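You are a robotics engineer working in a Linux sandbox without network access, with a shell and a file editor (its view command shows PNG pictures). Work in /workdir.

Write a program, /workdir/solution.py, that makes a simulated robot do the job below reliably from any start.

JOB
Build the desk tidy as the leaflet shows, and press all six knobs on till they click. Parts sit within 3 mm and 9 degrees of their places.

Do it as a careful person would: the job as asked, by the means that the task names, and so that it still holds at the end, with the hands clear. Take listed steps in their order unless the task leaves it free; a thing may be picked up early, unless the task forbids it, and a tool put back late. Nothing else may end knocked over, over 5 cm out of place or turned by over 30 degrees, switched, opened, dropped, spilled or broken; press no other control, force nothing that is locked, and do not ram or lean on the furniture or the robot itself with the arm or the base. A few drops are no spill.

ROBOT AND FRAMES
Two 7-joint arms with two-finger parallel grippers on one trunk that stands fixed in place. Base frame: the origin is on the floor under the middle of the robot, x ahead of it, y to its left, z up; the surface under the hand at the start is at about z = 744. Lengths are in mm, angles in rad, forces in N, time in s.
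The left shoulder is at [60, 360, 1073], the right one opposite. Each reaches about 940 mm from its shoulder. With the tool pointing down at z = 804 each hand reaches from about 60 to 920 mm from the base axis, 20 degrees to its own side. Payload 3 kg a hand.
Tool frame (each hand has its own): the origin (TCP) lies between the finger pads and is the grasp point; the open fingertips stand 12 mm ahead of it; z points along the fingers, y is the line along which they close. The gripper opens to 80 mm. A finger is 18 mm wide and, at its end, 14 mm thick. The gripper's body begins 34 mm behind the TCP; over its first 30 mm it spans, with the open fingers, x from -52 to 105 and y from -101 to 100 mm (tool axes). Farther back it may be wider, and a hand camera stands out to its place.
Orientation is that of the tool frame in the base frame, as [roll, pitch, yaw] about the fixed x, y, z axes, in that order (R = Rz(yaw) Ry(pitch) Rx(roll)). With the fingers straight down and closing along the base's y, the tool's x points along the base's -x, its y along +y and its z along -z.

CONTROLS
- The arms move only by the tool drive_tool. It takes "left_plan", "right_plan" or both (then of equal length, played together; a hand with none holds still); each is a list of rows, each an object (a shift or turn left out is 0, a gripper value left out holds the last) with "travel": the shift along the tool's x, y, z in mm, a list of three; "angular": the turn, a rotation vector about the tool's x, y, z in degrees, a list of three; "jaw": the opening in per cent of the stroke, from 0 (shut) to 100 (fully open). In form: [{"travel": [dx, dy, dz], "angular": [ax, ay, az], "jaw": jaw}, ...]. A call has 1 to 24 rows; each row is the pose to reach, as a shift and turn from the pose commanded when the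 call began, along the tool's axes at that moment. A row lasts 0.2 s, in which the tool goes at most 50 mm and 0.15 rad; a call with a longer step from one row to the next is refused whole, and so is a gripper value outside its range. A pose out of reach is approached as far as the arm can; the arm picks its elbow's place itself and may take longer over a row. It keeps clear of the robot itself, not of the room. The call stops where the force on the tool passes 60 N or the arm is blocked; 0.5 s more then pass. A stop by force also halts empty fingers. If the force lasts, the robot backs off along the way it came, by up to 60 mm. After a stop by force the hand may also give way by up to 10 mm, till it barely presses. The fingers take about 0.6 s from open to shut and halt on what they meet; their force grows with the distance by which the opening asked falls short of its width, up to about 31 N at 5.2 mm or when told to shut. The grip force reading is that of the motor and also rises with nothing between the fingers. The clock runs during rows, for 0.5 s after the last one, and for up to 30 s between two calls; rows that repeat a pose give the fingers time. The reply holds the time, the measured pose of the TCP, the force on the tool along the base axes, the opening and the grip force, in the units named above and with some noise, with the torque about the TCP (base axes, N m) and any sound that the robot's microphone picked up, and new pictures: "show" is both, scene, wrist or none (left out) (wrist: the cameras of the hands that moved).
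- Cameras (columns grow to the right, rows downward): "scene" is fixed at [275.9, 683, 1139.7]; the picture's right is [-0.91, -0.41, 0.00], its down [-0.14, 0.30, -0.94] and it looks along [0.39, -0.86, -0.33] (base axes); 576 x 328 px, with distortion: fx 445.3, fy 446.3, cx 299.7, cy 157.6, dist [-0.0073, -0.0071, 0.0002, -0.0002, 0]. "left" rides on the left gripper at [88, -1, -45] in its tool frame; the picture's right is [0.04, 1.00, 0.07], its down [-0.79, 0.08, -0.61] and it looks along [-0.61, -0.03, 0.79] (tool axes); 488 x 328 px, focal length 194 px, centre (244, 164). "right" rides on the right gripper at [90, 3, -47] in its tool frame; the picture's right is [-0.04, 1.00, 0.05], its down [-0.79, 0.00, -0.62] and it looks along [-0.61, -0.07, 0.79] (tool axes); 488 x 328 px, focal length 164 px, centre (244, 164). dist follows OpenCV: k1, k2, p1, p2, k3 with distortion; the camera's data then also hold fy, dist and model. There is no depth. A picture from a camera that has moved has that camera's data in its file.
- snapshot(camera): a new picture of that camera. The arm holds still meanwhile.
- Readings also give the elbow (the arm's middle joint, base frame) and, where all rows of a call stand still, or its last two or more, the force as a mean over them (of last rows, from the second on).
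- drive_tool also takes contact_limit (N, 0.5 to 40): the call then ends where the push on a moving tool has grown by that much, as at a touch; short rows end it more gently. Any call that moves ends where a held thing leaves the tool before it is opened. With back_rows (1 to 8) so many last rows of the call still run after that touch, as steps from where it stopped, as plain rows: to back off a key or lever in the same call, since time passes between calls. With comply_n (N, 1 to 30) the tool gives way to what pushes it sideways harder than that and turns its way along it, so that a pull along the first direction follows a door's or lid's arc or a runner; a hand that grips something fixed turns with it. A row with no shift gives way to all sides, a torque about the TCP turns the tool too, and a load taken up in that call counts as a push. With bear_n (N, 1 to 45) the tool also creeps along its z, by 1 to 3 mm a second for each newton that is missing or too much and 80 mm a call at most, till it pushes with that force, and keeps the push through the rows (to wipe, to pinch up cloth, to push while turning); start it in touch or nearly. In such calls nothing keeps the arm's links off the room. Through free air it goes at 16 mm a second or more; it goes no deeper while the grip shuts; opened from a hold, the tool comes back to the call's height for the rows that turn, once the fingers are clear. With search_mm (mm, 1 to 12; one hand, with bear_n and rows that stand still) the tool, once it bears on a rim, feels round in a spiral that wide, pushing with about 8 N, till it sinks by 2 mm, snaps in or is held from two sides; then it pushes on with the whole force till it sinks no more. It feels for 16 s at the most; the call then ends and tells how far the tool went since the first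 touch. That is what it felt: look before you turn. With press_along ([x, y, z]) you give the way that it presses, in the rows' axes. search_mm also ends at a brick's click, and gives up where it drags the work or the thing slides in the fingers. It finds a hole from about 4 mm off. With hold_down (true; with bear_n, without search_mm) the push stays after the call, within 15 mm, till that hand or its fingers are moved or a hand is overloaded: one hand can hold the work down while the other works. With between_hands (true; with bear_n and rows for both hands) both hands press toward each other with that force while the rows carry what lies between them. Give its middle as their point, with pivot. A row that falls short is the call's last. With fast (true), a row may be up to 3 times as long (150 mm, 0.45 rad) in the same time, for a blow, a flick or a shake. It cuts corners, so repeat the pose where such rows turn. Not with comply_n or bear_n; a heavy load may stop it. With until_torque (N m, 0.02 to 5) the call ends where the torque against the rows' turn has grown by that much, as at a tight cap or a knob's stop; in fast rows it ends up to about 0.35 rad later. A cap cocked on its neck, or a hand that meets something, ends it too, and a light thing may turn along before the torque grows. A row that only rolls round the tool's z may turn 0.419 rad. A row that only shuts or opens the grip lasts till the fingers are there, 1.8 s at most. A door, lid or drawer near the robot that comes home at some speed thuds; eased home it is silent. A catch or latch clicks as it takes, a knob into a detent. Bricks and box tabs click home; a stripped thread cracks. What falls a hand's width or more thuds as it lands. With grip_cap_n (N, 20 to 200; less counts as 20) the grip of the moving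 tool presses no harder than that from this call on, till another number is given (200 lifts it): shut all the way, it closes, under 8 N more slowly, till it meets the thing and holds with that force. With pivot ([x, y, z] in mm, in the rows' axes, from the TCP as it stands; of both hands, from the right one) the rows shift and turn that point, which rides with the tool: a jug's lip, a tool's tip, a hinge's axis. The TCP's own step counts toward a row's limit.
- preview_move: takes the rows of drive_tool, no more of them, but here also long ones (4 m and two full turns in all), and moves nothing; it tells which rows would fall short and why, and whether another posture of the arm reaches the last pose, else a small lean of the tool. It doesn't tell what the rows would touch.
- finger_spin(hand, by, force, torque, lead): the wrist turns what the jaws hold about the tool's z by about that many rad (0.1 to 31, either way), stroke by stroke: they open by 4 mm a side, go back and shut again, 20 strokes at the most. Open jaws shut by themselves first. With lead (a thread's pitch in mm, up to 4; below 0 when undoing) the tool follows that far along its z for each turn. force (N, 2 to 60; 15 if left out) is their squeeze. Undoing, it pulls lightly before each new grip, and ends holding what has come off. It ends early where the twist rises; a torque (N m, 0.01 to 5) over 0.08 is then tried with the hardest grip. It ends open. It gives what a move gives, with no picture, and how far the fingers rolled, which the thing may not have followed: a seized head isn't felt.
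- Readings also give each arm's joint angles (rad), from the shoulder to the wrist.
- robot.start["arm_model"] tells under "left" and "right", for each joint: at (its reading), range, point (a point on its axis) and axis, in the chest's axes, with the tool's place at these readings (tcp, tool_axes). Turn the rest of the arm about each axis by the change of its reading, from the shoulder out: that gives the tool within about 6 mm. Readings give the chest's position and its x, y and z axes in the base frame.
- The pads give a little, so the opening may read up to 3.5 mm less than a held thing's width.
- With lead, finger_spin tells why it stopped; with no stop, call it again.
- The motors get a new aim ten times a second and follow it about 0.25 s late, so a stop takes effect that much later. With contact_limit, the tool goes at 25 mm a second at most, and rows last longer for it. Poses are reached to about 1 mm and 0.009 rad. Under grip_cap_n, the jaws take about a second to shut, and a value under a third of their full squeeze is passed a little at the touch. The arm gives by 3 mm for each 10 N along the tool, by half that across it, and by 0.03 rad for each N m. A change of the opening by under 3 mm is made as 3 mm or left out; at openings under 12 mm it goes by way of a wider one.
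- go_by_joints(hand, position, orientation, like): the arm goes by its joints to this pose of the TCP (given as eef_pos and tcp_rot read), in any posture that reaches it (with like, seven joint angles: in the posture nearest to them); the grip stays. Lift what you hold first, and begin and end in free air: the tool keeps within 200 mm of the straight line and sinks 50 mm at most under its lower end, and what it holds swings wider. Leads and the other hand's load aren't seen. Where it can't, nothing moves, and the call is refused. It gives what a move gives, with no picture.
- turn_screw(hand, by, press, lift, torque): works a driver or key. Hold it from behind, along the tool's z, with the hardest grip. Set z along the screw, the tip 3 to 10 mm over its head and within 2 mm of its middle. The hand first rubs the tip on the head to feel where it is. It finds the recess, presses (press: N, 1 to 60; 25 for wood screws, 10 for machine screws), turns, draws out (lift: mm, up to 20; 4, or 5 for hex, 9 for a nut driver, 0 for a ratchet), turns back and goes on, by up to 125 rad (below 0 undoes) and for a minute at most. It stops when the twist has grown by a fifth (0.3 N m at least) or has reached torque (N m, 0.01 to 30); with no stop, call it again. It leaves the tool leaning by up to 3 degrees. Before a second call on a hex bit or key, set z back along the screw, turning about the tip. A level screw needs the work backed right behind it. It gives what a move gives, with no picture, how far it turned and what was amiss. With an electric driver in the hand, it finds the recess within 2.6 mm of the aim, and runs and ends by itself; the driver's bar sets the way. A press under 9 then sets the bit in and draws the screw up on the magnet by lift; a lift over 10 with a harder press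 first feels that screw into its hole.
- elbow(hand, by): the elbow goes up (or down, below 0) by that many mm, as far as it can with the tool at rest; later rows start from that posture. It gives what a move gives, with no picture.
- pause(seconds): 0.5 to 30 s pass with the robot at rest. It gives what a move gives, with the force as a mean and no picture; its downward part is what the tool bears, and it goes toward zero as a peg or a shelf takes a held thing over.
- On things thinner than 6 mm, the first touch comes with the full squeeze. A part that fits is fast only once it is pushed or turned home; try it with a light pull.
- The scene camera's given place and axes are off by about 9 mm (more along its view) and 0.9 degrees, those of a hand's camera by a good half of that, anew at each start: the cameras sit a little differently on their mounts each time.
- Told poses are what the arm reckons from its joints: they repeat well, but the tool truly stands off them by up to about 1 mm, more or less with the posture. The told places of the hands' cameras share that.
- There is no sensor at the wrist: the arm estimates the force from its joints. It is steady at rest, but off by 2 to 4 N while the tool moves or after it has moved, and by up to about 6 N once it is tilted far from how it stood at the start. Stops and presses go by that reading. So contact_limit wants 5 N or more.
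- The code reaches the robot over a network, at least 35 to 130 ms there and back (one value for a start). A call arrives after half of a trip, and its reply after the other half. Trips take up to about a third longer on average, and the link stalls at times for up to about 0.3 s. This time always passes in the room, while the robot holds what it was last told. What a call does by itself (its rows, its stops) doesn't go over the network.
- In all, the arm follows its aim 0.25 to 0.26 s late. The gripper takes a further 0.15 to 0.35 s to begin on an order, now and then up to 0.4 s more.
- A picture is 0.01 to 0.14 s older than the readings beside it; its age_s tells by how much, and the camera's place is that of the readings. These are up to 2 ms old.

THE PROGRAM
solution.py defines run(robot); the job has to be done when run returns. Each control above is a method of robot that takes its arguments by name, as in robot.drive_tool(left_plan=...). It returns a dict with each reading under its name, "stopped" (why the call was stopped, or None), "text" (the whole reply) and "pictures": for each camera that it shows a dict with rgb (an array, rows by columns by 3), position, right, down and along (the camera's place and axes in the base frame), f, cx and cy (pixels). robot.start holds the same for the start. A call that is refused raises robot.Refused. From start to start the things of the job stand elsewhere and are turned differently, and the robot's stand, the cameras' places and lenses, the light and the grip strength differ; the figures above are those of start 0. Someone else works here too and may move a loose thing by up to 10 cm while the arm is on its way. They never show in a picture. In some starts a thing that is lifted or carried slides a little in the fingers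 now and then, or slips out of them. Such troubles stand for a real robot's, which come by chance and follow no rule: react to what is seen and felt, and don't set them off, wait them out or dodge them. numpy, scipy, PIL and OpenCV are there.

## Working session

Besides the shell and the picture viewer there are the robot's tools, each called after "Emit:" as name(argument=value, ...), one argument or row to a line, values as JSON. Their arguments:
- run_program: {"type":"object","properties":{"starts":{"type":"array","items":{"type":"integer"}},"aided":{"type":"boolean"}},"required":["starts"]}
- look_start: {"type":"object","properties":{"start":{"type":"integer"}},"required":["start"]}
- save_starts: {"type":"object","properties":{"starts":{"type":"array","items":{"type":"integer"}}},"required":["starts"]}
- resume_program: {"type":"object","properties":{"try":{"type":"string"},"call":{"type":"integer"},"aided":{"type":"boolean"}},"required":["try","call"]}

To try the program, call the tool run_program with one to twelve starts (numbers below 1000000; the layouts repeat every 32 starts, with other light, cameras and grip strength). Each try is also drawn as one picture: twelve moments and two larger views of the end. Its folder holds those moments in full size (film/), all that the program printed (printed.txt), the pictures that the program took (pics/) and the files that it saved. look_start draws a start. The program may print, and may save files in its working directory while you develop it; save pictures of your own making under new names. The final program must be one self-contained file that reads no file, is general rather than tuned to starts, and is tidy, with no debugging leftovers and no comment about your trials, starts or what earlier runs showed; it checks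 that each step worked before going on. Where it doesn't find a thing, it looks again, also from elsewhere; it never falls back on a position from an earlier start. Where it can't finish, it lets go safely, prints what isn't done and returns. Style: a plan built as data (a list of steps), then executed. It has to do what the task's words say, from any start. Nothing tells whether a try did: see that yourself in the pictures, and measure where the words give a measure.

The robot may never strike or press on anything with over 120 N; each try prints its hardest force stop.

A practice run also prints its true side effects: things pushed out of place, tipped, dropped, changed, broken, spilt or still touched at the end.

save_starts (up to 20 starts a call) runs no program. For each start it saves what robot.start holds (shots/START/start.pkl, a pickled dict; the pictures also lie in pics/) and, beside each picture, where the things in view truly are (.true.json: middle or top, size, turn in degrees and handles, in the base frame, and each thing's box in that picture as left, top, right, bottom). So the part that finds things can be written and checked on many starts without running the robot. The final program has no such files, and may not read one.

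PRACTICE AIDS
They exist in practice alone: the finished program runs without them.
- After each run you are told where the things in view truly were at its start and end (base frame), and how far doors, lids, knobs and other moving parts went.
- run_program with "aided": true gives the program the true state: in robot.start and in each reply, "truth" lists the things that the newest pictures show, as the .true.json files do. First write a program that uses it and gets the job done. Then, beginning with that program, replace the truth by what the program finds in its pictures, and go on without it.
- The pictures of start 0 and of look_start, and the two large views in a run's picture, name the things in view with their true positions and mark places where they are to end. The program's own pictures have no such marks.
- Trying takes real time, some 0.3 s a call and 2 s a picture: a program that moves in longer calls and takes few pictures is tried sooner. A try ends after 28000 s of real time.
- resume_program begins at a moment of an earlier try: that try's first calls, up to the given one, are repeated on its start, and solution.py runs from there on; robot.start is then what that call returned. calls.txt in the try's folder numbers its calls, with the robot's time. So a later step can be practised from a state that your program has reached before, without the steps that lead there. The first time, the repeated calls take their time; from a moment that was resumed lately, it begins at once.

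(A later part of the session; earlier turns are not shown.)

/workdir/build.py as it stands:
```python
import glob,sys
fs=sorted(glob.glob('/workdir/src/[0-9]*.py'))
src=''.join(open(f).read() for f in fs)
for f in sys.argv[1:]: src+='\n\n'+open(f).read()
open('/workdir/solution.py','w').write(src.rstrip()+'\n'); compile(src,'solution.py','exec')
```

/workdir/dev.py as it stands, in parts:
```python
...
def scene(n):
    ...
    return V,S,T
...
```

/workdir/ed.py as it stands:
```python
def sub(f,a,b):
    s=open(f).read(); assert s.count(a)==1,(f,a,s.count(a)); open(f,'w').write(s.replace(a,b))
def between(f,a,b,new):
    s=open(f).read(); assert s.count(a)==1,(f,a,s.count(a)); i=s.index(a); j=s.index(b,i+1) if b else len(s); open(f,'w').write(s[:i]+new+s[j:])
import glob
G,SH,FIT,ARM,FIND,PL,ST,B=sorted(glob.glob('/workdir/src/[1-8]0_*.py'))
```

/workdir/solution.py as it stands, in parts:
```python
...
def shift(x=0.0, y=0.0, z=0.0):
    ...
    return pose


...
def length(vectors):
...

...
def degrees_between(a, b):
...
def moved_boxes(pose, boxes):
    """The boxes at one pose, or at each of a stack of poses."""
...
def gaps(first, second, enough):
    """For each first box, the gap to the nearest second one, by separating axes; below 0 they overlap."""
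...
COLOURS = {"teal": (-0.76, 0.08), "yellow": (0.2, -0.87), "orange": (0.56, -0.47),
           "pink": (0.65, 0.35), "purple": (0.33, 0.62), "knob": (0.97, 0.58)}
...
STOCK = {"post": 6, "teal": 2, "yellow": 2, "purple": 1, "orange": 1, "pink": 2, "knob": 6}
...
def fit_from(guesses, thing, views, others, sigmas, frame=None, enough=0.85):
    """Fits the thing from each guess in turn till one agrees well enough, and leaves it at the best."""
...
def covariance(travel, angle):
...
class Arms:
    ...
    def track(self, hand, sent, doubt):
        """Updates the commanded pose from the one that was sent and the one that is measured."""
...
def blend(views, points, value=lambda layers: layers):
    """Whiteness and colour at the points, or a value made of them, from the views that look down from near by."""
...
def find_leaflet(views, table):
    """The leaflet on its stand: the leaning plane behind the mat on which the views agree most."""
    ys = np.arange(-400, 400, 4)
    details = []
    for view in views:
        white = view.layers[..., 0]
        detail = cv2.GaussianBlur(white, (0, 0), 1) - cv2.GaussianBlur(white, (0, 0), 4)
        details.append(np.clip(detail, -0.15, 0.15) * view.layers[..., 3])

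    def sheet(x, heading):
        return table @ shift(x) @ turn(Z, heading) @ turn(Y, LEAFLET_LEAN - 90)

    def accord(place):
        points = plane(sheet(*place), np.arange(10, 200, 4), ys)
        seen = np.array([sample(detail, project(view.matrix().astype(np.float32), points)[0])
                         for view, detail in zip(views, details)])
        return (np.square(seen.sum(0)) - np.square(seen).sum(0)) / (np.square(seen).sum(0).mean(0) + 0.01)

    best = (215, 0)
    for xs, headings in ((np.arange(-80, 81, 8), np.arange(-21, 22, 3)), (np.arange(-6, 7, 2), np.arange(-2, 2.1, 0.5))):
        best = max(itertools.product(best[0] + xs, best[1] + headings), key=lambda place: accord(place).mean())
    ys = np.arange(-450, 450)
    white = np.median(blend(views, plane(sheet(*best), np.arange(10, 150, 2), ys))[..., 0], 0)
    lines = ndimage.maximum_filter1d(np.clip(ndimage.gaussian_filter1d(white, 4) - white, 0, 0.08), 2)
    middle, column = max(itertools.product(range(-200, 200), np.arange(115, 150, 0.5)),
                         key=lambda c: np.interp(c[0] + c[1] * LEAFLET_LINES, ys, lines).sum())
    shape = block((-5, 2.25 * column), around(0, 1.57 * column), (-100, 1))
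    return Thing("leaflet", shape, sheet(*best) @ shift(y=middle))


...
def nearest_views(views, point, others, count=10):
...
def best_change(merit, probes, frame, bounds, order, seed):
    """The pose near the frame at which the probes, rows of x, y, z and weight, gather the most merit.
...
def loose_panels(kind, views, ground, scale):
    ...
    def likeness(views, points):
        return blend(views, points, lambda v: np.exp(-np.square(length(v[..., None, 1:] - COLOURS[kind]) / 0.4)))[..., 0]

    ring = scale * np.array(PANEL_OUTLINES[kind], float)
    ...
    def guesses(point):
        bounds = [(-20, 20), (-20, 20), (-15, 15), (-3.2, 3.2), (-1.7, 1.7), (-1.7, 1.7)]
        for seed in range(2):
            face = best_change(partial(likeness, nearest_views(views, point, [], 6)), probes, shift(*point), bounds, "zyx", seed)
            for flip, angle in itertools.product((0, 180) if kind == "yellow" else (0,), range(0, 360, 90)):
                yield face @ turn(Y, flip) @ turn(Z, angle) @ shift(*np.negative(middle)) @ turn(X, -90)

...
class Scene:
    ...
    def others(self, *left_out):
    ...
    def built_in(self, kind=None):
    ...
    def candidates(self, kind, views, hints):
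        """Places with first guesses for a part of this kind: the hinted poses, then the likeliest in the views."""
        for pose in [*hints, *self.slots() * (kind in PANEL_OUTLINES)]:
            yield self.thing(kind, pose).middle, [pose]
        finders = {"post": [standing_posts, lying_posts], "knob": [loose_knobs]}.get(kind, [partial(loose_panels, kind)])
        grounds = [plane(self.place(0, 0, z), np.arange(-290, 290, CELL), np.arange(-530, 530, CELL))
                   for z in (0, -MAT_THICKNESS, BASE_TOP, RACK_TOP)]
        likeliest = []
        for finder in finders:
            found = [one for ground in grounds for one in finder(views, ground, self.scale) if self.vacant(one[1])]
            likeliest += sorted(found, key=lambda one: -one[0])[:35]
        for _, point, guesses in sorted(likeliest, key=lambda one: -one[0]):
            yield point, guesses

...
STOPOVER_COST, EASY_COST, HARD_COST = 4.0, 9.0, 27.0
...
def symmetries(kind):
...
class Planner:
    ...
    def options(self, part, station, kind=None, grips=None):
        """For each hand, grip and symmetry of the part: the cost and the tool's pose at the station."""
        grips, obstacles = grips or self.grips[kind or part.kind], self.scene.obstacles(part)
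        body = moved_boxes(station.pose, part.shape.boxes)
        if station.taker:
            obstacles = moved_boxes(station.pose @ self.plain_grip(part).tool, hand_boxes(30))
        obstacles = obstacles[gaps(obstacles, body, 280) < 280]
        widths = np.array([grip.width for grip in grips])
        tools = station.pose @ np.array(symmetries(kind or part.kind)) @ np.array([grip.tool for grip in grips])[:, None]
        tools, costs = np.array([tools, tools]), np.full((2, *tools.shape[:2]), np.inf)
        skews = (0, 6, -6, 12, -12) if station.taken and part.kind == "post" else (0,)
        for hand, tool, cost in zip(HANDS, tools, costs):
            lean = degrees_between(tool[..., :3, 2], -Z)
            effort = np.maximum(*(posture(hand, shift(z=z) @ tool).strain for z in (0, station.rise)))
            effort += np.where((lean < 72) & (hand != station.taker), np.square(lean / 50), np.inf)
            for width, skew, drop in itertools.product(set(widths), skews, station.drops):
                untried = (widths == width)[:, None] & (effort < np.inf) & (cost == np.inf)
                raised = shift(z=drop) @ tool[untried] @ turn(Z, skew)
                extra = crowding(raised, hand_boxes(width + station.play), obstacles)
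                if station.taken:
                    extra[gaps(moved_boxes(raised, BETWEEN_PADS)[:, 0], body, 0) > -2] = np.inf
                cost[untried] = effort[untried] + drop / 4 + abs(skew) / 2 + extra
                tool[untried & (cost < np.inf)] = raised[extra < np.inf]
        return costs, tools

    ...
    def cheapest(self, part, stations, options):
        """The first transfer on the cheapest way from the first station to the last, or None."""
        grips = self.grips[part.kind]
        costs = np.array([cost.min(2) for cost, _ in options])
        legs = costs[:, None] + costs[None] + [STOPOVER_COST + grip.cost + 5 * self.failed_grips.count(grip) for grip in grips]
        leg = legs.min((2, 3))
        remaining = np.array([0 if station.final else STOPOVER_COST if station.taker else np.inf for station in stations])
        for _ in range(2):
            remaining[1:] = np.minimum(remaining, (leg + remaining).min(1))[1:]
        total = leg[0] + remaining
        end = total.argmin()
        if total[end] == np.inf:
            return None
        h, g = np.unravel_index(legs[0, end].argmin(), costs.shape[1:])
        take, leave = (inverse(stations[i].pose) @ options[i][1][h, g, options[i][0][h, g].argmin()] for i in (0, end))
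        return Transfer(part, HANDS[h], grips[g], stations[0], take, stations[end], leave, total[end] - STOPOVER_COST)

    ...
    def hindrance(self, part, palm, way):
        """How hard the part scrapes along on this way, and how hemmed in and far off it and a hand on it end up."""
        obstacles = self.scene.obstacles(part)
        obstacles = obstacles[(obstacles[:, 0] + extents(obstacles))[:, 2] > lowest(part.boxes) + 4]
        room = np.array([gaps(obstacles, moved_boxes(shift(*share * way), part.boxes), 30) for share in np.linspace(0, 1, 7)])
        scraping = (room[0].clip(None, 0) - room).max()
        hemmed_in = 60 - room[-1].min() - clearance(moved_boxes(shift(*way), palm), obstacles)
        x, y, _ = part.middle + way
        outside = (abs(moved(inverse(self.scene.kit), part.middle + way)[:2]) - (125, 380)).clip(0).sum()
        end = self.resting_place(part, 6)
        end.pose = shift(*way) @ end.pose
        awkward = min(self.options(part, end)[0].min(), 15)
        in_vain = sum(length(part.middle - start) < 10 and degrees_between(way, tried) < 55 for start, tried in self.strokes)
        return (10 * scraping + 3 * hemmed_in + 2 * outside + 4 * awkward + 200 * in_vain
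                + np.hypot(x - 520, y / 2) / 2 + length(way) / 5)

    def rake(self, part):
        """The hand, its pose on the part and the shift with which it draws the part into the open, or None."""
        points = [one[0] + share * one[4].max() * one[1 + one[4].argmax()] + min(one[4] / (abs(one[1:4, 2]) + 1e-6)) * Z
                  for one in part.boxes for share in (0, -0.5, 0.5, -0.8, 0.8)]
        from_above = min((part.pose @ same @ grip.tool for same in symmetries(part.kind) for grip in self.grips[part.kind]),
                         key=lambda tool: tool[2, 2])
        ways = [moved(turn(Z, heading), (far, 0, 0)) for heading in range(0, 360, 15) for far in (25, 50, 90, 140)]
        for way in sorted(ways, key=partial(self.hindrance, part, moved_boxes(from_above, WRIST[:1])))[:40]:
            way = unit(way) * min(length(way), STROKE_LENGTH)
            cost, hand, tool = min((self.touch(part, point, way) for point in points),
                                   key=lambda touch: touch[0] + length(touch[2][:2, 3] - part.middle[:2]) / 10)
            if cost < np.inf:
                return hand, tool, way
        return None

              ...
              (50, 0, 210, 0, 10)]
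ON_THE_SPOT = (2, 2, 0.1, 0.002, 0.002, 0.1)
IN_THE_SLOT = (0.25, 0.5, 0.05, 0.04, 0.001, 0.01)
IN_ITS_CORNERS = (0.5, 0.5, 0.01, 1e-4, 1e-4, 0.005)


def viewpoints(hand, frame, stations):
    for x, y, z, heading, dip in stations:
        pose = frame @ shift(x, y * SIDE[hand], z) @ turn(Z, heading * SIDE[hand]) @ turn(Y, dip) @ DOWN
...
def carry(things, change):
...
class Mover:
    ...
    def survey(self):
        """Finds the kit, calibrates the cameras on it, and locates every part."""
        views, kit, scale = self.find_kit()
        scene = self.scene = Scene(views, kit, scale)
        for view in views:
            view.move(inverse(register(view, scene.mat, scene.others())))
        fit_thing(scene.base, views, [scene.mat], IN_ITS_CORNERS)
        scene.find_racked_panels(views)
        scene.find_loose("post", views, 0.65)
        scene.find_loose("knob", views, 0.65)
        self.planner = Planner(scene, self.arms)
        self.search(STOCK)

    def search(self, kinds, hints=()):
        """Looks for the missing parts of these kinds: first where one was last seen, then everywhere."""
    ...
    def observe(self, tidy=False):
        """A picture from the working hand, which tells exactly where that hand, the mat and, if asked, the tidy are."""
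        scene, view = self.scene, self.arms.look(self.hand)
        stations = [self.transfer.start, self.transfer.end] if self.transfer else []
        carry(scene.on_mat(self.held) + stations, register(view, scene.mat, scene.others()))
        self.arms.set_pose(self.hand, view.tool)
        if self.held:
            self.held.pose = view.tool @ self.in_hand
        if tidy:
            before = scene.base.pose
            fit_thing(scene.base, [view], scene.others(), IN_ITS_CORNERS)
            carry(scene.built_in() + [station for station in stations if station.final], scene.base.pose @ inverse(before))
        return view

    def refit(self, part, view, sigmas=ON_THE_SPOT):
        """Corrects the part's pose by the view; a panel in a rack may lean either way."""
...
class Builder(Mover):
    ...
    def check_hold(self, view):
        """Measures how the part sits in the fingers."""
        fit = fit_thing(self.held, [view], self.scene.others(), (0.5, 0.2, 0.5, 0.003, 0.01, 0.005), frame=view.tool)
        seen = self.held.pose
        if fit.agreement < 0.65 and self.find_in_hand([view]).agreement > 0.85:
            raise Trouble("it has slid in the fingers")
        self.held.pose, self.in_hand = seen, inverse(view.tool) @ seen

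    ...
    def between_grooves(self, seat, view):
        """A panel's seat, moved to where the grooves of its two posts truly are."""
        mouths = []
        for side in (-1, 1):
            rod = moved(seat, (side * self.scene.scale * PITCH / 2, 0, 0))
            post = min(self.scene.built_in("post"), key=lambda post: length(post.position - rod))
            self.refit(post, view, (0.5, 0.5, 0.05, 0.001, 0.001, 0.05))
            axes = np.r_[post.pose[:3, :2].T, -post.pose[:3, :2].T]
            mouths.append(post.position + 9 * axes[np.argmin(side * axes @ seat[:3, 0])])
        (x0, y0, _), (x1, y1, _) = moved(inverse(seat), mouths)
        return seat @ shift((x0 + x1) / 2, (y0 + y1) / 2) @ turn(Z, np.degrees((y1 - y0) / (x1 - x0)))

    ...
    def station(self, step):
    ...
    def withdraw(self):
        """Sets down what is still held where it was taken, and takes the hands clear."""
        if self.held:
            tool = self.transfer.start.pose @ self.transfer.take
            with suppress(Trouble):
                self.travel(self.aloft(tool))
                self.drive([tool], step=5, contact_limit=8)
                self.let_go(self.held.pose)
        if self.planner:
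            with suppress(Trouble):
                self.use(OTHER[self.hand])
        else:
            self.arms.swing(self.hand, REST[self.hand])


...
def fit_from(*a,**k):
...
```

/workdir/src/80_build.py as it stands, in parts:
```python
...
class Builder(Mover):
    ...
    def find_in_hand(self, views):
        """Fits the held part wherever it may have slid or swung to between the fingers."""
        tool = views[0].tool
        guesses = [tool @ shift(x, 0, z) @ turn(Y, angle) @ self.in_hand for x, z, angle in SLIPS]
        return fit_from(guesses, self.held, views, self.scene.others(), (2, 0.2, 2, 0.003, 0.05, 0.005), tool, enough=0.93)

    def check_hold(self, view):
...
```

```bash
cd /workdir && sed -n 1,135p src/30_fit.py; sed -n 190,215p src/30_fit.py; cat src/40_arms.py
```

```text
# ---------------------------------------------------------------- fitting shapes to pictures


@dataclass(eq=False)
class Lens:
    """How a hand camera truly sits against its told place."""
    error: np.ndarray = field(default_factory=lambda: np.eye(4))


class View:
    """One picture of a hand camera, with the fingers that stand in it."""

    def __init__(self, picture, hand, lens, tool, gap):
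        self.hand, self.lens, self.tool = hand, lens, tool
        self.told = shift(*picture["position"])
        axes = np.c_[picture["right"], picture["down"], picture["along"]]
        self.told[:3, :3] = Rotation.from_matrix(axes).as_matrix()
        self.inner = np.array([[picture["f"], 0, picture["cx"] - 0.5],
                               [0, picture.get("fy", picture["f"]), picture["cy"] - 0.5], [0, 0, 1]])
        self.rgb = np.asarray(picture["rgb"], np.float32)
        if picture.get("dist") is not None:
            self.rgb = cv2.undistort(self.rgb, self.inner, np.asarray(picture["dist"], float))
        self.gripper = [Thing("finger", FINGER, tool @ turn(Z, a) @ shift(y=gap / 2 - 1, z=1)) for a in (0, 180)]
        self.gripper.append(Thing("palm", PALM, tool))

    @property
    def camera(self):
        return self.told @ self.lens.error

    def move(self, change):
        self.told, self.tool = change @ self.told, change @ self.tool
        for thing in self.gripper:
            thing.pose = change @ thing.pose

    def matrix(self, camera=None):
        """The 3x4 projection, with the calibrated camera or a trial one."""
        return self.inner @ inverse(self.camera if camera is None else camera)[:3]

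    def shows(self, points, things=()):
        """Which points lie in the picture and behind neither the things nor the fingers."""
        pixels, depth = project(self.matrix(), points)
        seen = (depth > 20) & (pixels > 3).all(1) & (pixels < np.array(self.rgb.shape[1::-1]) - 4).all(1)
        eye = self.camera[:3, 3]
        for thing in [*self.gripper, *things]:
            back = inverse(thing.pose)
            seen[seen] = ~thing.shape.hides(moved(back, eye), moved(back, points[seen]))
        return seen

    @cached_property
    def layers(self):
        """For each pixel: how much whiter it is than its surroundings, its colour, and its weight."""
        free = np.ones(self.rgb.shape[:2], np.float32)
        for thing in self.gripper:
            for solid in thing.shape.solids:
                pixels = project(self.matrix() @ thing.pose, solid)[0].clip(-3000, 3000)
                cv2.fillConvexPoly(free, cv2.convexHull(pixels.round().astype(np.int32)), 0)
        weight = cv2.blur(cv2.erode(free, np.ones((7, 7)), borderValue=0), (7, 7))
        logs = np.log(self.rgb + 10)
        white = logs.min(2) - cv2.GaussianBlur(logs.min(2), (0, 0), 15)
        return np.dstack([white, logs[..., ::2] - logs[..., 1:2], weight])

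    def layers_at(self, points):
        return sample(self.layers, project(self.matrix().astype(np.float32), points)[0])


def project(matrix, points):
    rays = points @ matrix[:, :3].T + matrix[:, 3]
    return rays[..., :2] / np.maximum(rays[..., 2:], 1e-3), rays[..., 2]


def sample(image, pixels, outside=0.0, smooth=cv2.INTER_LINEAR):
    """The image's values at a two-dimensional array of pixel places."""
    return cv2.remap(image, pixels.astype(np.float32), None, smooth, borderValue=(outside,) * 4)


def knob_outline(eye, scale):
    """Points and directions of a knob's outline and hole as seen from the eye, in the knob's frame."""
    angles = np.linspace(0, 2 * np.pi, 40, endpoint=False)
    cloud = scale * np.vstack([np.c_[r * np.cos(angles), r * np.sin(angles), np.full(40, z)]
                               for r, z in KNOB_PROFILE])
    seen = moved(inverse(along(eye, -eye)), cloud)
    flat = seen[:, :2] / seen[:, 2:]
    ring = ConvexHull(flat).vertices
    ring = np.r_[ring, ring[0]]
    run = np.r_[0, np.cumsum(length(np.diff(flat[ring], axis=0)))]
    stations = (np.arange(40) + 0.5) / 40 * run[-1]
    points = np.array([np.interp(stations, run, cloud[ring, k]) for k in range(3)]).T
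    directions = unit(np.diff(cloud[ring], axis=0))[np.searchsorted(run, stations) - 1]
    if unit(eye)[2] < -0.6:
        circle = np.c_[np.cos(angles), np.sin(angles), 0 * angles][::4]
        points = np.r_[points, scale * (KNOB_HOLE * circle - KNOB_HEIGHT / 2 * Z)]
        directions = np.r_[directions, np.cross(Z, circle)]
    return points, directions


def visible_marks(view, thing, others):
    """The thing's edge points and directions (in its own frame) that the view shows cleanly."""
    eye = moved(inverse(thing.pose), view.camera[:3, 3])
    if thing.kind == "knob":
        points, directions = knob_outline(eye, 2 * thing.shape.boxes[0, 4, 2] / KNOB_HEIGHT)
    else:
        marks = thing.shape.marks
        rays = eye - marks[:, 0]
        facing = np.einsum("nij,nj->ni", marks[:, 2:4], unit(rays))
        breadth = facing * marks[:, 4, :2] * (view.inner[0, 0] / length(rays))[:, None]
        keep = (facing > 0.02).any(1) & ~((breadth > 0.3) & (breadth < 1.8)).any(1)
        keep[keep] = ~thing.shape.hides(eye, marks[keep, 0])
        points, directions = marks[keep, 0], marks[keep, 1]
    seen = view.shows(moved(thing.pose, points), [other for other in others if other is not thing])
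    return points[seen], directions[seen]


def find_edges(view, matrix, points, directions, radius):
    """For each edge point: the nearby edge in the picture, its normal, and its contrast."""
    pixels = project(matrix, points)[0]
    tangents = unit(project(matrix, points + 0.5 * directions)[0] - pixels)
    normals = tangents[:, ::-1] * [1, -1]
    offsets = np.arange(-radius - 1, radius + 1.01, 0.5)
    line = pixels[:, None] + offsets[:, None] * normals[:, None]
    profile = sum(sample(view.rgb, line + k * tangents[:, None], smooth=cv2.INTER_CUBIC) for k in (-1, 0, 1)) / 3
    slope = length(profile[:, 2:] - profile[:, :-2])
    before, here, after = slope[:, :-2], slope[:, 1:-1], slope[:, 2:]
    offsets = offsets[2:-2]
    merit = ((here >= before) & (here > after)) * here * np.exp(-1.5 * np.square(offsets / radius))
    best = np.arange(len(points)), merit.argmax(1)
    bend = np.minimum(before[best] - 2 * here[best] + after[best], -1e-6)
    found = offsets[best[1]] + np.clip(0.25 * (before[best] - after[best]) / bend, -0.25, 0.25)
    return pixels + found[:, None] * normals, normals, here[best] * (merit[best] > 0)


@dataclass
class Fit:
    values: np.ndarray
    agreement: float
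    count: int
    return fit


def register(view, mat, others):
    """Corrects the view's told pose by the mat's edges, and returns how the mat has slid on the table."""
    sights = [(view, *visible_marks(view, mat, others))]
    mount = inverse(view.tool) @ view.camera

    def attempt(x, y):
        def slid(values):
            return mat.pose @ motion((x + values[6], y + values[7], 0), values[8] * Z)

        fit = fit_edges(sights, lambda v: [view.matrix(nudged(view.tool, v) @ mount) @ slid(v)],
                        [0.5] * 3 + [0.002] * 3 + [0.7, 0.7, 0.003], (5, 4, 3, 2, 1.5))
        return fit, slid(fit.values)

    fit, pose = attempt(0, 0)
    if fit.agreement < 0.75 and fit.count > 30:
        trials = itertools.starmap(attempt, sorted(itertools.product(range(-12, 13, 4), repeat=2), key=length))
        fit, pose = next((trial for trial in trials if trial[0].agreement > 0.85), (fit, pose))
    view.move(nudged(view.tool, fit.values) @ inverse(view.tool))
    return pose @ inverse(mat.pose)


# ---------------------------------------------------------------- the arms

DOWN = np.diag([-1.0, 1, -1, 1])
SHOULDER = {hand: np.array([60.0, 360.0 * SIDE[hand], 1073.0]) for hand in HANDS}
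UPPER_ARM, FOREARM, WRIST_OFFSET, TOOL_LENGTH = 326.6, 392.8, 88.0, 207.0
FULL_STRETCH = 713.0
STROKE = 80.0
ROW_TRAVEL, ROW_TURN, ROWS_PER_CALL = 42.0, 0.13, 24
REST = {hand: shift(380, 500 * SIDE[hand], 1040) @ DOWN for hand in HANDS}


@dataclass
class Posture:
    """An estimate, with the elbow up, of how the arm stands at a pose; angles in degrees."""
    wrist: np.ndarray
    forearm: np.ndarray
    stretch: float
    swivel: float
    bend: float
    roll: float

    @property
    def strain(self):
        """0 for an easy posture, more toward the joints' ends, infinite beyond them."""
        possible = ((270 < self.stretch) & (self.stretch < FULL_STRETCH) & (abs(self.swivel) < 115)
                    & (14 < self.bend) & (self.bend < 150) & (abs(self.roll + 45) < 150))
        excess = [(self.stretch - 680) / 20, (abs(self.swivel) - 60) / 40, (28 - self.bend) / 10,
                  (abs(self.roll + 45) - 120) / 30]
        return np.where(possible, np.maximum(excess, 0).sum(0), np.inf)


def posture(hand, pose):
    """The posture at one pose, or at each of a stack of poses."""
    axis = pose[..., :3, 2]
    flange = pose[..., :3, 3] - TOOL_LENGTH * axis - SHOULDER[hand]
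    forearm = unit(unit(flange) - 0.5 * Z)
    for _ in range(4):
        offset = unit(cross(axis, cross(forearm, axis)))
        wrist = flange - WRIST_OFFSET * offset
        stretch = length(wrist)
        cosine = (FOREARM ** 2 + stretch ** 2 - UPPER_ARM ** 2) / (2 * FOREARM * stretch)
        dip = (np.arccos(np.minimum(1.0, cosine)) + np.radians(12.1))[..., None]
        level = unit(cross(Z, wrist))
        forearm = unit(np.cos(dip) * wrist - np.sin(dip) * cross(wrist, level))
    swivel = np.arctan2(dot(axis, level), dot(axis, cross(level, forearm)))
    roll = np.arctan2(dot(-offset, pose[..., :3, 1]), dot(-offset, pose[..., :3, 0]))
    return Posture(wrist + SHOULDER[hand], forearm, stretch, np.degrees(swivel),
                   degrees_between(forearm, axis), (SIDE[hand] * np.degrees(roll) + 225) % 360 - 225)


def within_reach(hand, pose, stretch=FULL_STRETCH - 1):
    """The pose, drawn level toward the shoulder as far as the arm's length asks."""
    for _ in range(3):
        stance = posture(hand, pose)
        if stance.stretch <= stretch:
            break
        pose = shift(*unit((SHOULDER[hand] - stance.wrist)[:2]) * (stance.stretch - stretch + 0.2)) @ pose
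    return pose


def straight(start, goal, step=ROW_TRAVEL):
    """Poses from the start (left out) to the goal, one for each row."""
    change = difference(goal, start)
    count = int(max(length(change[:3]) / step, length(change[3:]) / ROW_TURN)) + 1
    return [nudged(start, change * (i + 1) / count) for i in range(count)]


def sweep(hand, start, goal):
    """Poses from the start (left out) to the goal that roll the wrist the way its joint allows."""
    def lean_and_heading(pose):
        lean = unit(cross(-Z, pose[:3, 2])) * np.arccos(np.clip(-pose[2, 2], -1, 1))
        upright = motion((0, 0, 0), -lean) @ pose @ DOWN
        heading = np.degrees(np.arctan2(upright[1, 0], upright[0, 0]))
        stance = posture(hand, pose)
        expected = np.degrees(np.arctan2(stance.forearm[1], stance.forearm[0])) + SIDE[hand] * stance.roll
        return np.r_[pose[:3, 3], lean, heading + 360 * round((expected - heading) / 360)]

    first, last = lean_and_heading(start), lean_and_heading(goal)
    change = last - first
    angle = np.hypot(length(change[3:6]), np.radians(change[6]))
    count = int(1.05 * max(length(change[:3]) / ROW_TRAVEL, angle / ROW_TURN)) + 1
    between = [first + change * i / count for i in range(1, count)]
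    return [within_reach(hand, motion(v[:3], v[3:6]) @ turn(Z, v[6]) @ DOWN) for v in between] + [goal]


def covariance(travel, angle):
    return np.diag(np.repeat([travel, angle], 3) ** 2.0)


class Arms:
    """The robot's controls in terms of poses in the base frame.

    Rows count from the pose that the robot commands, which it does not tell: `command` is the
    estimate of it and `doubt` its covariance. `bias` is how the tool truly stands off its told pose.
    """

    def __init__(self, robot):
        self.robot, self.reading = robot, robot.start
        self.bias = {hand: np.zeros(6) for hand in HANDS}
        self.command = {hand: self.told_pose(hand) for hand in HANDS}
        self.doubt = {hand: covariance(0.3, 0.002) for hand in HANDS}
        self.lens = {hand: Lens() for hand in HANDS}
        self.clicks = 0

    def told_pose(self, hand):
        pose = shift(*self.reading[f"{hand}_eef_pos"])
        pose[:3, :3] = Rotation.from_euler("xyz", self.reading[f"{hand}_tcp_rot"]).as_matrix()
        return pose

    def pose(self, hand):
        return nudged(self.told_pose(hand), self.bias[hand])

    def aim(self, hand):
        return nudged(self.command[hand], self.bias[hand])

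    def set_pose(self, hand, seen):
        """Takes the pose that a picture has shown as the one in which the tool truly stands."""
        self.bias[hand] = difference(seen, self.told_pose(hand))

    def track(self, hand, sent, doubt):
        """Updates the commanded pose from the one that was sent and the one that is measured."""
        lever = np.eye(6)
        lever[:3, 3:] = np.cross(sent[:3, 3] - self.command[hand][:3, 3], np.eye(3))
        doubt = lever @ self.doubt[hand] @ lever.T + doubt + covariance(0.02, 0.0001)
        miss, load = difference(self.told_pose(hand), sent), max(0, length(self.force(hand)) - 3)
        noise = covariance(0.5 + 0.6 * load, 0.006 + 0.002 * load) + np.diag(np.square(miss) / 4)
        gain = doubt @ inverse(doubt + noise)
        self.command[hand] = nudged(motion(sent[:3, 3], rotation_of(sent)), gain @ miss)
        self.doubt[hand] = doubt - gain @ doubt

    def lags(self, hand):
        """Whether the tool stands off its commanded pose although nothing holds it back."""
        miss = difference(self.command[hand], self.told_pose(hand)) / np.repeat([2.0, 0.02], 3)
        return abs(miss).max() > 1 and length(self.force(hand)) < 6

    def gap(self, hand):
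        return self.reading[f"{hand}_finger_gap"]

    def force(self, hand):
        return np.array(self.reading[f"{hand}_ft_force"], float)

    def listen(self, reply):
        """Counts the knobs that click home, less those that pop off again."""
        for sound in re.findall("snap|click|pop", str(reply.get("heard"))):
            self.clicks += -1 if sound == "pop" else 1

    def look(self, hand):
        reply = self.robot.snapshot(camera=hand)
        self.listen(reply)
        return View(reply["pictures"][hand], hand, self.lens[hand], self.told_pose(hand), self.gap(hand))

    def play(self, hand, poses, gap=None, **options):
        """One call with a row for each pose; returns why it ended early, if it did."""
        sent = [self.command[hand]] + [nudged(pose, -self.bias[hand]) for pose in poses]
        steps = inverse(sent[0]) @ sent[1:]
        rows = [{"travel": s[:3, 3].tolist(), "angular": np.degrees(rotation_of(s)).tolist()} for s in steps]
        if gap is not None:
            rows[0]["jaw"] = float(np.clip(100 * gap / STROKE, 0, 100))
        self.reading = self.robot.drive_tool(**{f"{hand}_plan": rows}, **options)
        self.listen(self.reading)
        stopped = self.reading["stopped"] or next((key for key in self.reading if "out of reach" in key), None)
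        if "bear_n" in options:
            self.track(hand, self.told_pose(hand), covariance(10, 0.01))
        elif not stopped:
            self.track(hand, sent[-1], 0)
        elif "row's line" in stopped:
            row = 1 + length(np.array(sent)[1:, :3, 3] - self.told_pose(hand)[:3, 3]).argmin()
            way = difference(sent[row], sent[row - 1])
            self.track(hand, sent[row], 4 * np.outer(way, way))
        else:
            self.track(hand, self.told_pose(hand), covariance(3, 0.01))
        return stopped

    def drive(self, hand, waypoints, step=ROW_TRAVEL, gap=None, settle=1, **options):
        """Goes through the waypoints, and returns why the robot stopped early, if it did."""
        poses = [self.aim(hand)]
        for waypoint in waypoints:
            poses += straight(poses[-1], waypoint, step)
        poses = poses[1:] + poses[-1:] * settle
        for first in range(0, len(poses), ROWS_PER_CALL):
            stopped = self.play(hand, poses[first:first + ROWS_PER_CALL], gap, **options)
            if stopped:
                return stopped
        for doubt in (0, covariance(3, 0.01), 0):
            if self.lags(hand) and not options and not stopped:
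                self.doubt[hand] += doubt
                stopped = self.play(hand, poses[-1:] * 3)
        return stopped

    def swing(self, hand, goal, **options):
        """Goes to the goal through free air."""
        return self.drive(hand, sweep(hand, self.aim(hand), goal), **options)

    def twisted(self, hand):
        return abs(self.reading[f"{hand}_joint angles"][2]) > 0.45

    def untwist(self, hand):
        """Brings the elbow back on top, with the tool in free air."""
        angles = np.array(self.reading[f"{hand}_joint angles"])
        like = angles + angles[2] * np.array([np.cos(angles[1]), 0, -1, 0, np.sin(angles[1]), 0, 0])
        sent = self.told_pose(hand)
        self.reading = self.robot.go_by_joints(hand=hand, position=self.reading[f"{hand}_eef_pos"],
                                               orientation=self.reading[f"{hand}_tcp_rot"], like=like.tolist())
        self.track(hand, sent, covariance(0.5, 0.004))

    def set_gap(self, hand, gap):
        self.drive(hand, [], gap=gap, settle=2)
        return self.gap(hand)
```

```bash
cd /workdir && python - <<'E'
from ed import *
sub(ARM,'''        """Brings the elbow back on top, with the tool in free air."""''','''        """Brings the elbow back on top if the arm can, with the tool in free air."""''')
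sub(ARM,'''        self.reading = self.robot.go_by_joints(hand=hand, position=self.reading[f"{hand}_eef_pos"],
                                               orientation=self.reading[f"{hand}_tcp_rot"], like=like.tolist())
        self.track(hand, sent, covariance(0.5, 0.004))
''','''        with suppress(self.robot.Refused):
            self.reading = self.robot.go_by_joints(hand=hand, position=self.reading[f"{hand}_eef_pos"],
                                                   orientation=self.reading[f"{hand}_tcp_rot"], like=like.tolist())
            self.track(hand, sent, covariance(0.5, 0.004))
''')
sub(B,'''        self.search(STOCK)
''','''        with suppress(Trouble):
            self.search(STOCK)
''')
E
python build.py && python -m pyflakes solution.py; python -c "import solution"; awk 'length>125' solution.py | wc -l; awk 'length>120 {print FILENAME": "FNR": "length}' src/*.py; grep -n "open(\|pickle\|truth" solution.py
```

```text
3
src/50_find.py: 103: 121
src/50_find.py: 212: 121
src/50_find.py: 223: 129
src/50_find.py: 376: 121
src/60_plan.py: 151: 121
src/60_plan.py: 214: 127
src/60_plan.py: 216: 122
src/60_plan.py: 274: 126
src/60_plan.py: 282: 125
src/60_plan.py: 290: 124
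src/80_build.py: 150: 123
src/80_build.py: 214: 123
python3.13: No module named pyflakes
```

```bash
cd /workdir && python - <<'E'
from ed import *
sub(FIND,'''    for xs, headings in ((np.arange(-80, 81, 8), np.arange(-21, 22, 3)), (np.arange(-6, 7, 2), np.arange(-2, 2.1, 0.5))):
''','''    coarse, fine = (np.arange(-80, 81, 8), np.arange(-21, 22, 3)), (np.arange(-6, 7, 2), np.arange(-2, 2.1, 0.5))
    for xs, headings in (coarse, fine):
''')
sub(FIND,'''        return blend(views, points, lambda v: np.exp(-np.square(length(v[..., None, 1:] - COLOURS[kind]) / 0.4)))[..., 0]
''','''        colour = COLOURS[kind]
        return blend(views, points, lambda v: np.exp(-np.square(length(v[..., None, 1:] - colour) / 0.4)))[..., 0]
''')
sub(FIND,'''        for seed in range(2):
            face = best_change(partial(likeness, nearest_views(views, point, [], 6)), probes, shift(*point), bounds, "zyx", seed)
''','''        merit = partial(likeness, nearest_views(views, point, [], 6))
        for seed in range(2):
            face = best_change(merit, probes, shift(*point), bounds, "zyx", seed)
''')
sub(FIND,'''        finders = {"post": [standing_posts, lying_posts], "knob": [loose_knobs]}.get(kind, [partial(loose_panels, kind)])
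''','''        finders = {"post": [standing_posts, lying_posts], "knob": [loose_knobs]}
''')
sub(FIND,'''        for finder in finders:
''','''        for finder in finders.get(kind, [partial(loose_panels, kind)]):
''')
sub(PL,'''        widths = np.array([grip.width for grip in grips])
        tools = station.pose @ np.array(symmetries(kind or part.kind)) @ np.array([grip.tool for grip in grips])[:, None]
''','''        widths, holds = np.array([grip.width for grip in grips]), np.array([grip.tool for grip in grips])
        tools = station.pose @ np.array(symmetries(kind or part.kind)) @ holds[:, None]
''')
sub(PL,'''        legs = costs[:, None] + costs[None] + [STOPOVER_COST + grip.cost + 5 * self.failed_grips.count(grip) for grip in grips]
''','''        gripping = [STOPOVER_COST + grip.cost + 5 * self.failed_grips.count(grip) for grip in grips]
        legs = costs[:, None] + costs[None] + gripping
''')
sub(PL,'''[0 if station.final else STOPOVER_COST if station.taker else np.inf for station in stations]''','''[0 if stop.final else STOPOVER_COST if stop.taker else np.inf for stop in stations]''')
sub(PL,'''        room = np.array([gaps(obstacles, moved_boxes(shift(*share * way), part.boxes), 30) for share in np.linspace(0, 1, 7)])
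''','''        room = np.array([gaps(obstacles, moved_boxes(shift(*far), part.boxes), 30) for far in np.linspace(0, way, 7)])
''')
sub(PL,'''        in_vain = sum(length(part.middle - start) < 10 and degrees_between(way, tried) < 55 for start, tried in self.strokes)
''','''        in_vain = sum(length(part.middle - start) < 10 and degrees_between(way, tried) < 55
                      for start, tried in self.strokes)
''')
sub(PL,'''        points = [one[0] + share * one[4].max() * one[1 + one[4].argmax()] + min(one[4] / (abs(one[1:4, 2]) + 1e-6)) * Z
                  for one in part.boxes for share in (0, -0.5, 0.5, -0.8, 0.8)]
        from_above = min((part.pose @ same @ grip.tool for same in symmetries(part.kind) for grip in self.grips[part.kind]),
                         key=lambda tool: tool[2, 2])
''','''        points = [one[0] + share * one[4].max() * one[1 + one[4].argmax()] + min(one[4] / (abs(one[1:4, 2]) + 1e-6)) * Z
                  for one in part.boxes for share in (0, -0.5, 0.5, -0.8, 0.8)]
        tools = (part.pose @ same @ grip.tool for same in symmetries(part.kind) for grip in self.grips[part.kind])
        from_above = min(tools, key=lambda tool: tool[2, 2])
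''')
sub(B,'''            carry(scene.built_in() + [station for station in stations if station.final], scene.base.pose @ inverse(before))
''','''            seats = [station for station in stations if station.final]
            carry(scene.built_in() + seats, scene.base.pose @ inverse(before))
''')
sub(B,'''        return fit_from(guesses, self.held, views, self.scene.others(), (2, 0.2, 2, 0.003, 0.05, 0.005), tool, enough=0.93)
''','''        return fit_from(guesses, self.held, views, self.scene.others(), SLID_IN_HAND, tool, enough=0.93)
''')
sub(B,'''(0.5, 0.2, 0.5, 0.003, 0.01, 0.005), frame=view.tool)''','''FIRM_IN_HAND, frame=view.tool)''')
sub(B,'''ON_THE_SPOT = ''','''# How far a thing may be from where it is expected: along its three axes in mm, and about them in rad.
ON_THE_SPOT = ''')
sub(B,'''IN_ITS_CORNERS = (0.5, 0.5, 0.01, 1e-4, 1e-4, 0.005)
''','''IN_ITS_CORNERS = (0.5, 0.5, 0.01, 1e-4, 1e-4, 0.005)
ON_ITS_ROD = (0.5, 0.5, 0.05, 0.001, 0.001, 0.05)
FIRM_IN_HAND = (0.5, 0.2, 0.5, 0.003, 0.01, 0.005)
SLID_IN_HAND = (2, 0.2, 2, 0.003, 0.05, 0.005)
''')
sub(B,'''self.refit(post, view, (0.5, 0.5, 0.05, 0.001, 0.001, 0.05))''','''self.refit(post, view, ON_ITS_ROD)''')
E
python build.py; awk 'length>120 {print FILENAME": "FNR": "length}' src/*.py
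cat > lint.py <<'E'
import ast,collections,builtins,symtable
src=open('solution.py').read(); T=ast.parse(src)
loads=collections.Counter([n.id for n in ast.walk(T) if isinstance(n,ast.Name) and isinstance(n.ctx,ast.Load)]+[n.attr for n in ast.walk(T) if isinstance(n,ast.Attribute) and isinstance(n.ctx,ast.Load)])
top=symtable.symtable(src,'s','exec'); G={s.get_name() for s in top.get_symbols() if s.is_assigned() or s.is_imported()}
print('unused global',[g for g in G if not loads[g]])
print('unused def',[n.name for n in ast.walk(T) if isinstance(n,ast.FunctionDef) and not loads[n.name] and not n.name.startswith('__')])
print('unused attr',{n.attr for n in ast.walk(T) if isinstance(n,ast.Attribute) and isinstance(n.ctx,ast.Store) and not loads[n.attr]})
def walk(t):
    for s in t.get_symbols():
        if s.is_global() and s.get_name() not in G and not hasattr(builtins,s.get_name()): print('undefined',t.get_name(),s.get_name())
    for c in t.get_children(): walk(c)
walk(top)
for f in ast.walk(T):
    if isinstance(f,ast.FunctionDef):
        L={n.id for n in ast.walk(f) if isinstance(n,ast.Name) and isinstance(n.ctx,ast.Load)}
        S={n.id for n in ast.walk(f) if isinstance(n,ast.Name) and isinstance(n.ctx,ast.Store)}|{a.arg for a in f.args.args}
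        if S-L-{'_','self'}: print('unused local',f.name,S-L-{'_','self'})
E
python lint.py
```

```text
unused global []
unused def []
unused attr set()
```

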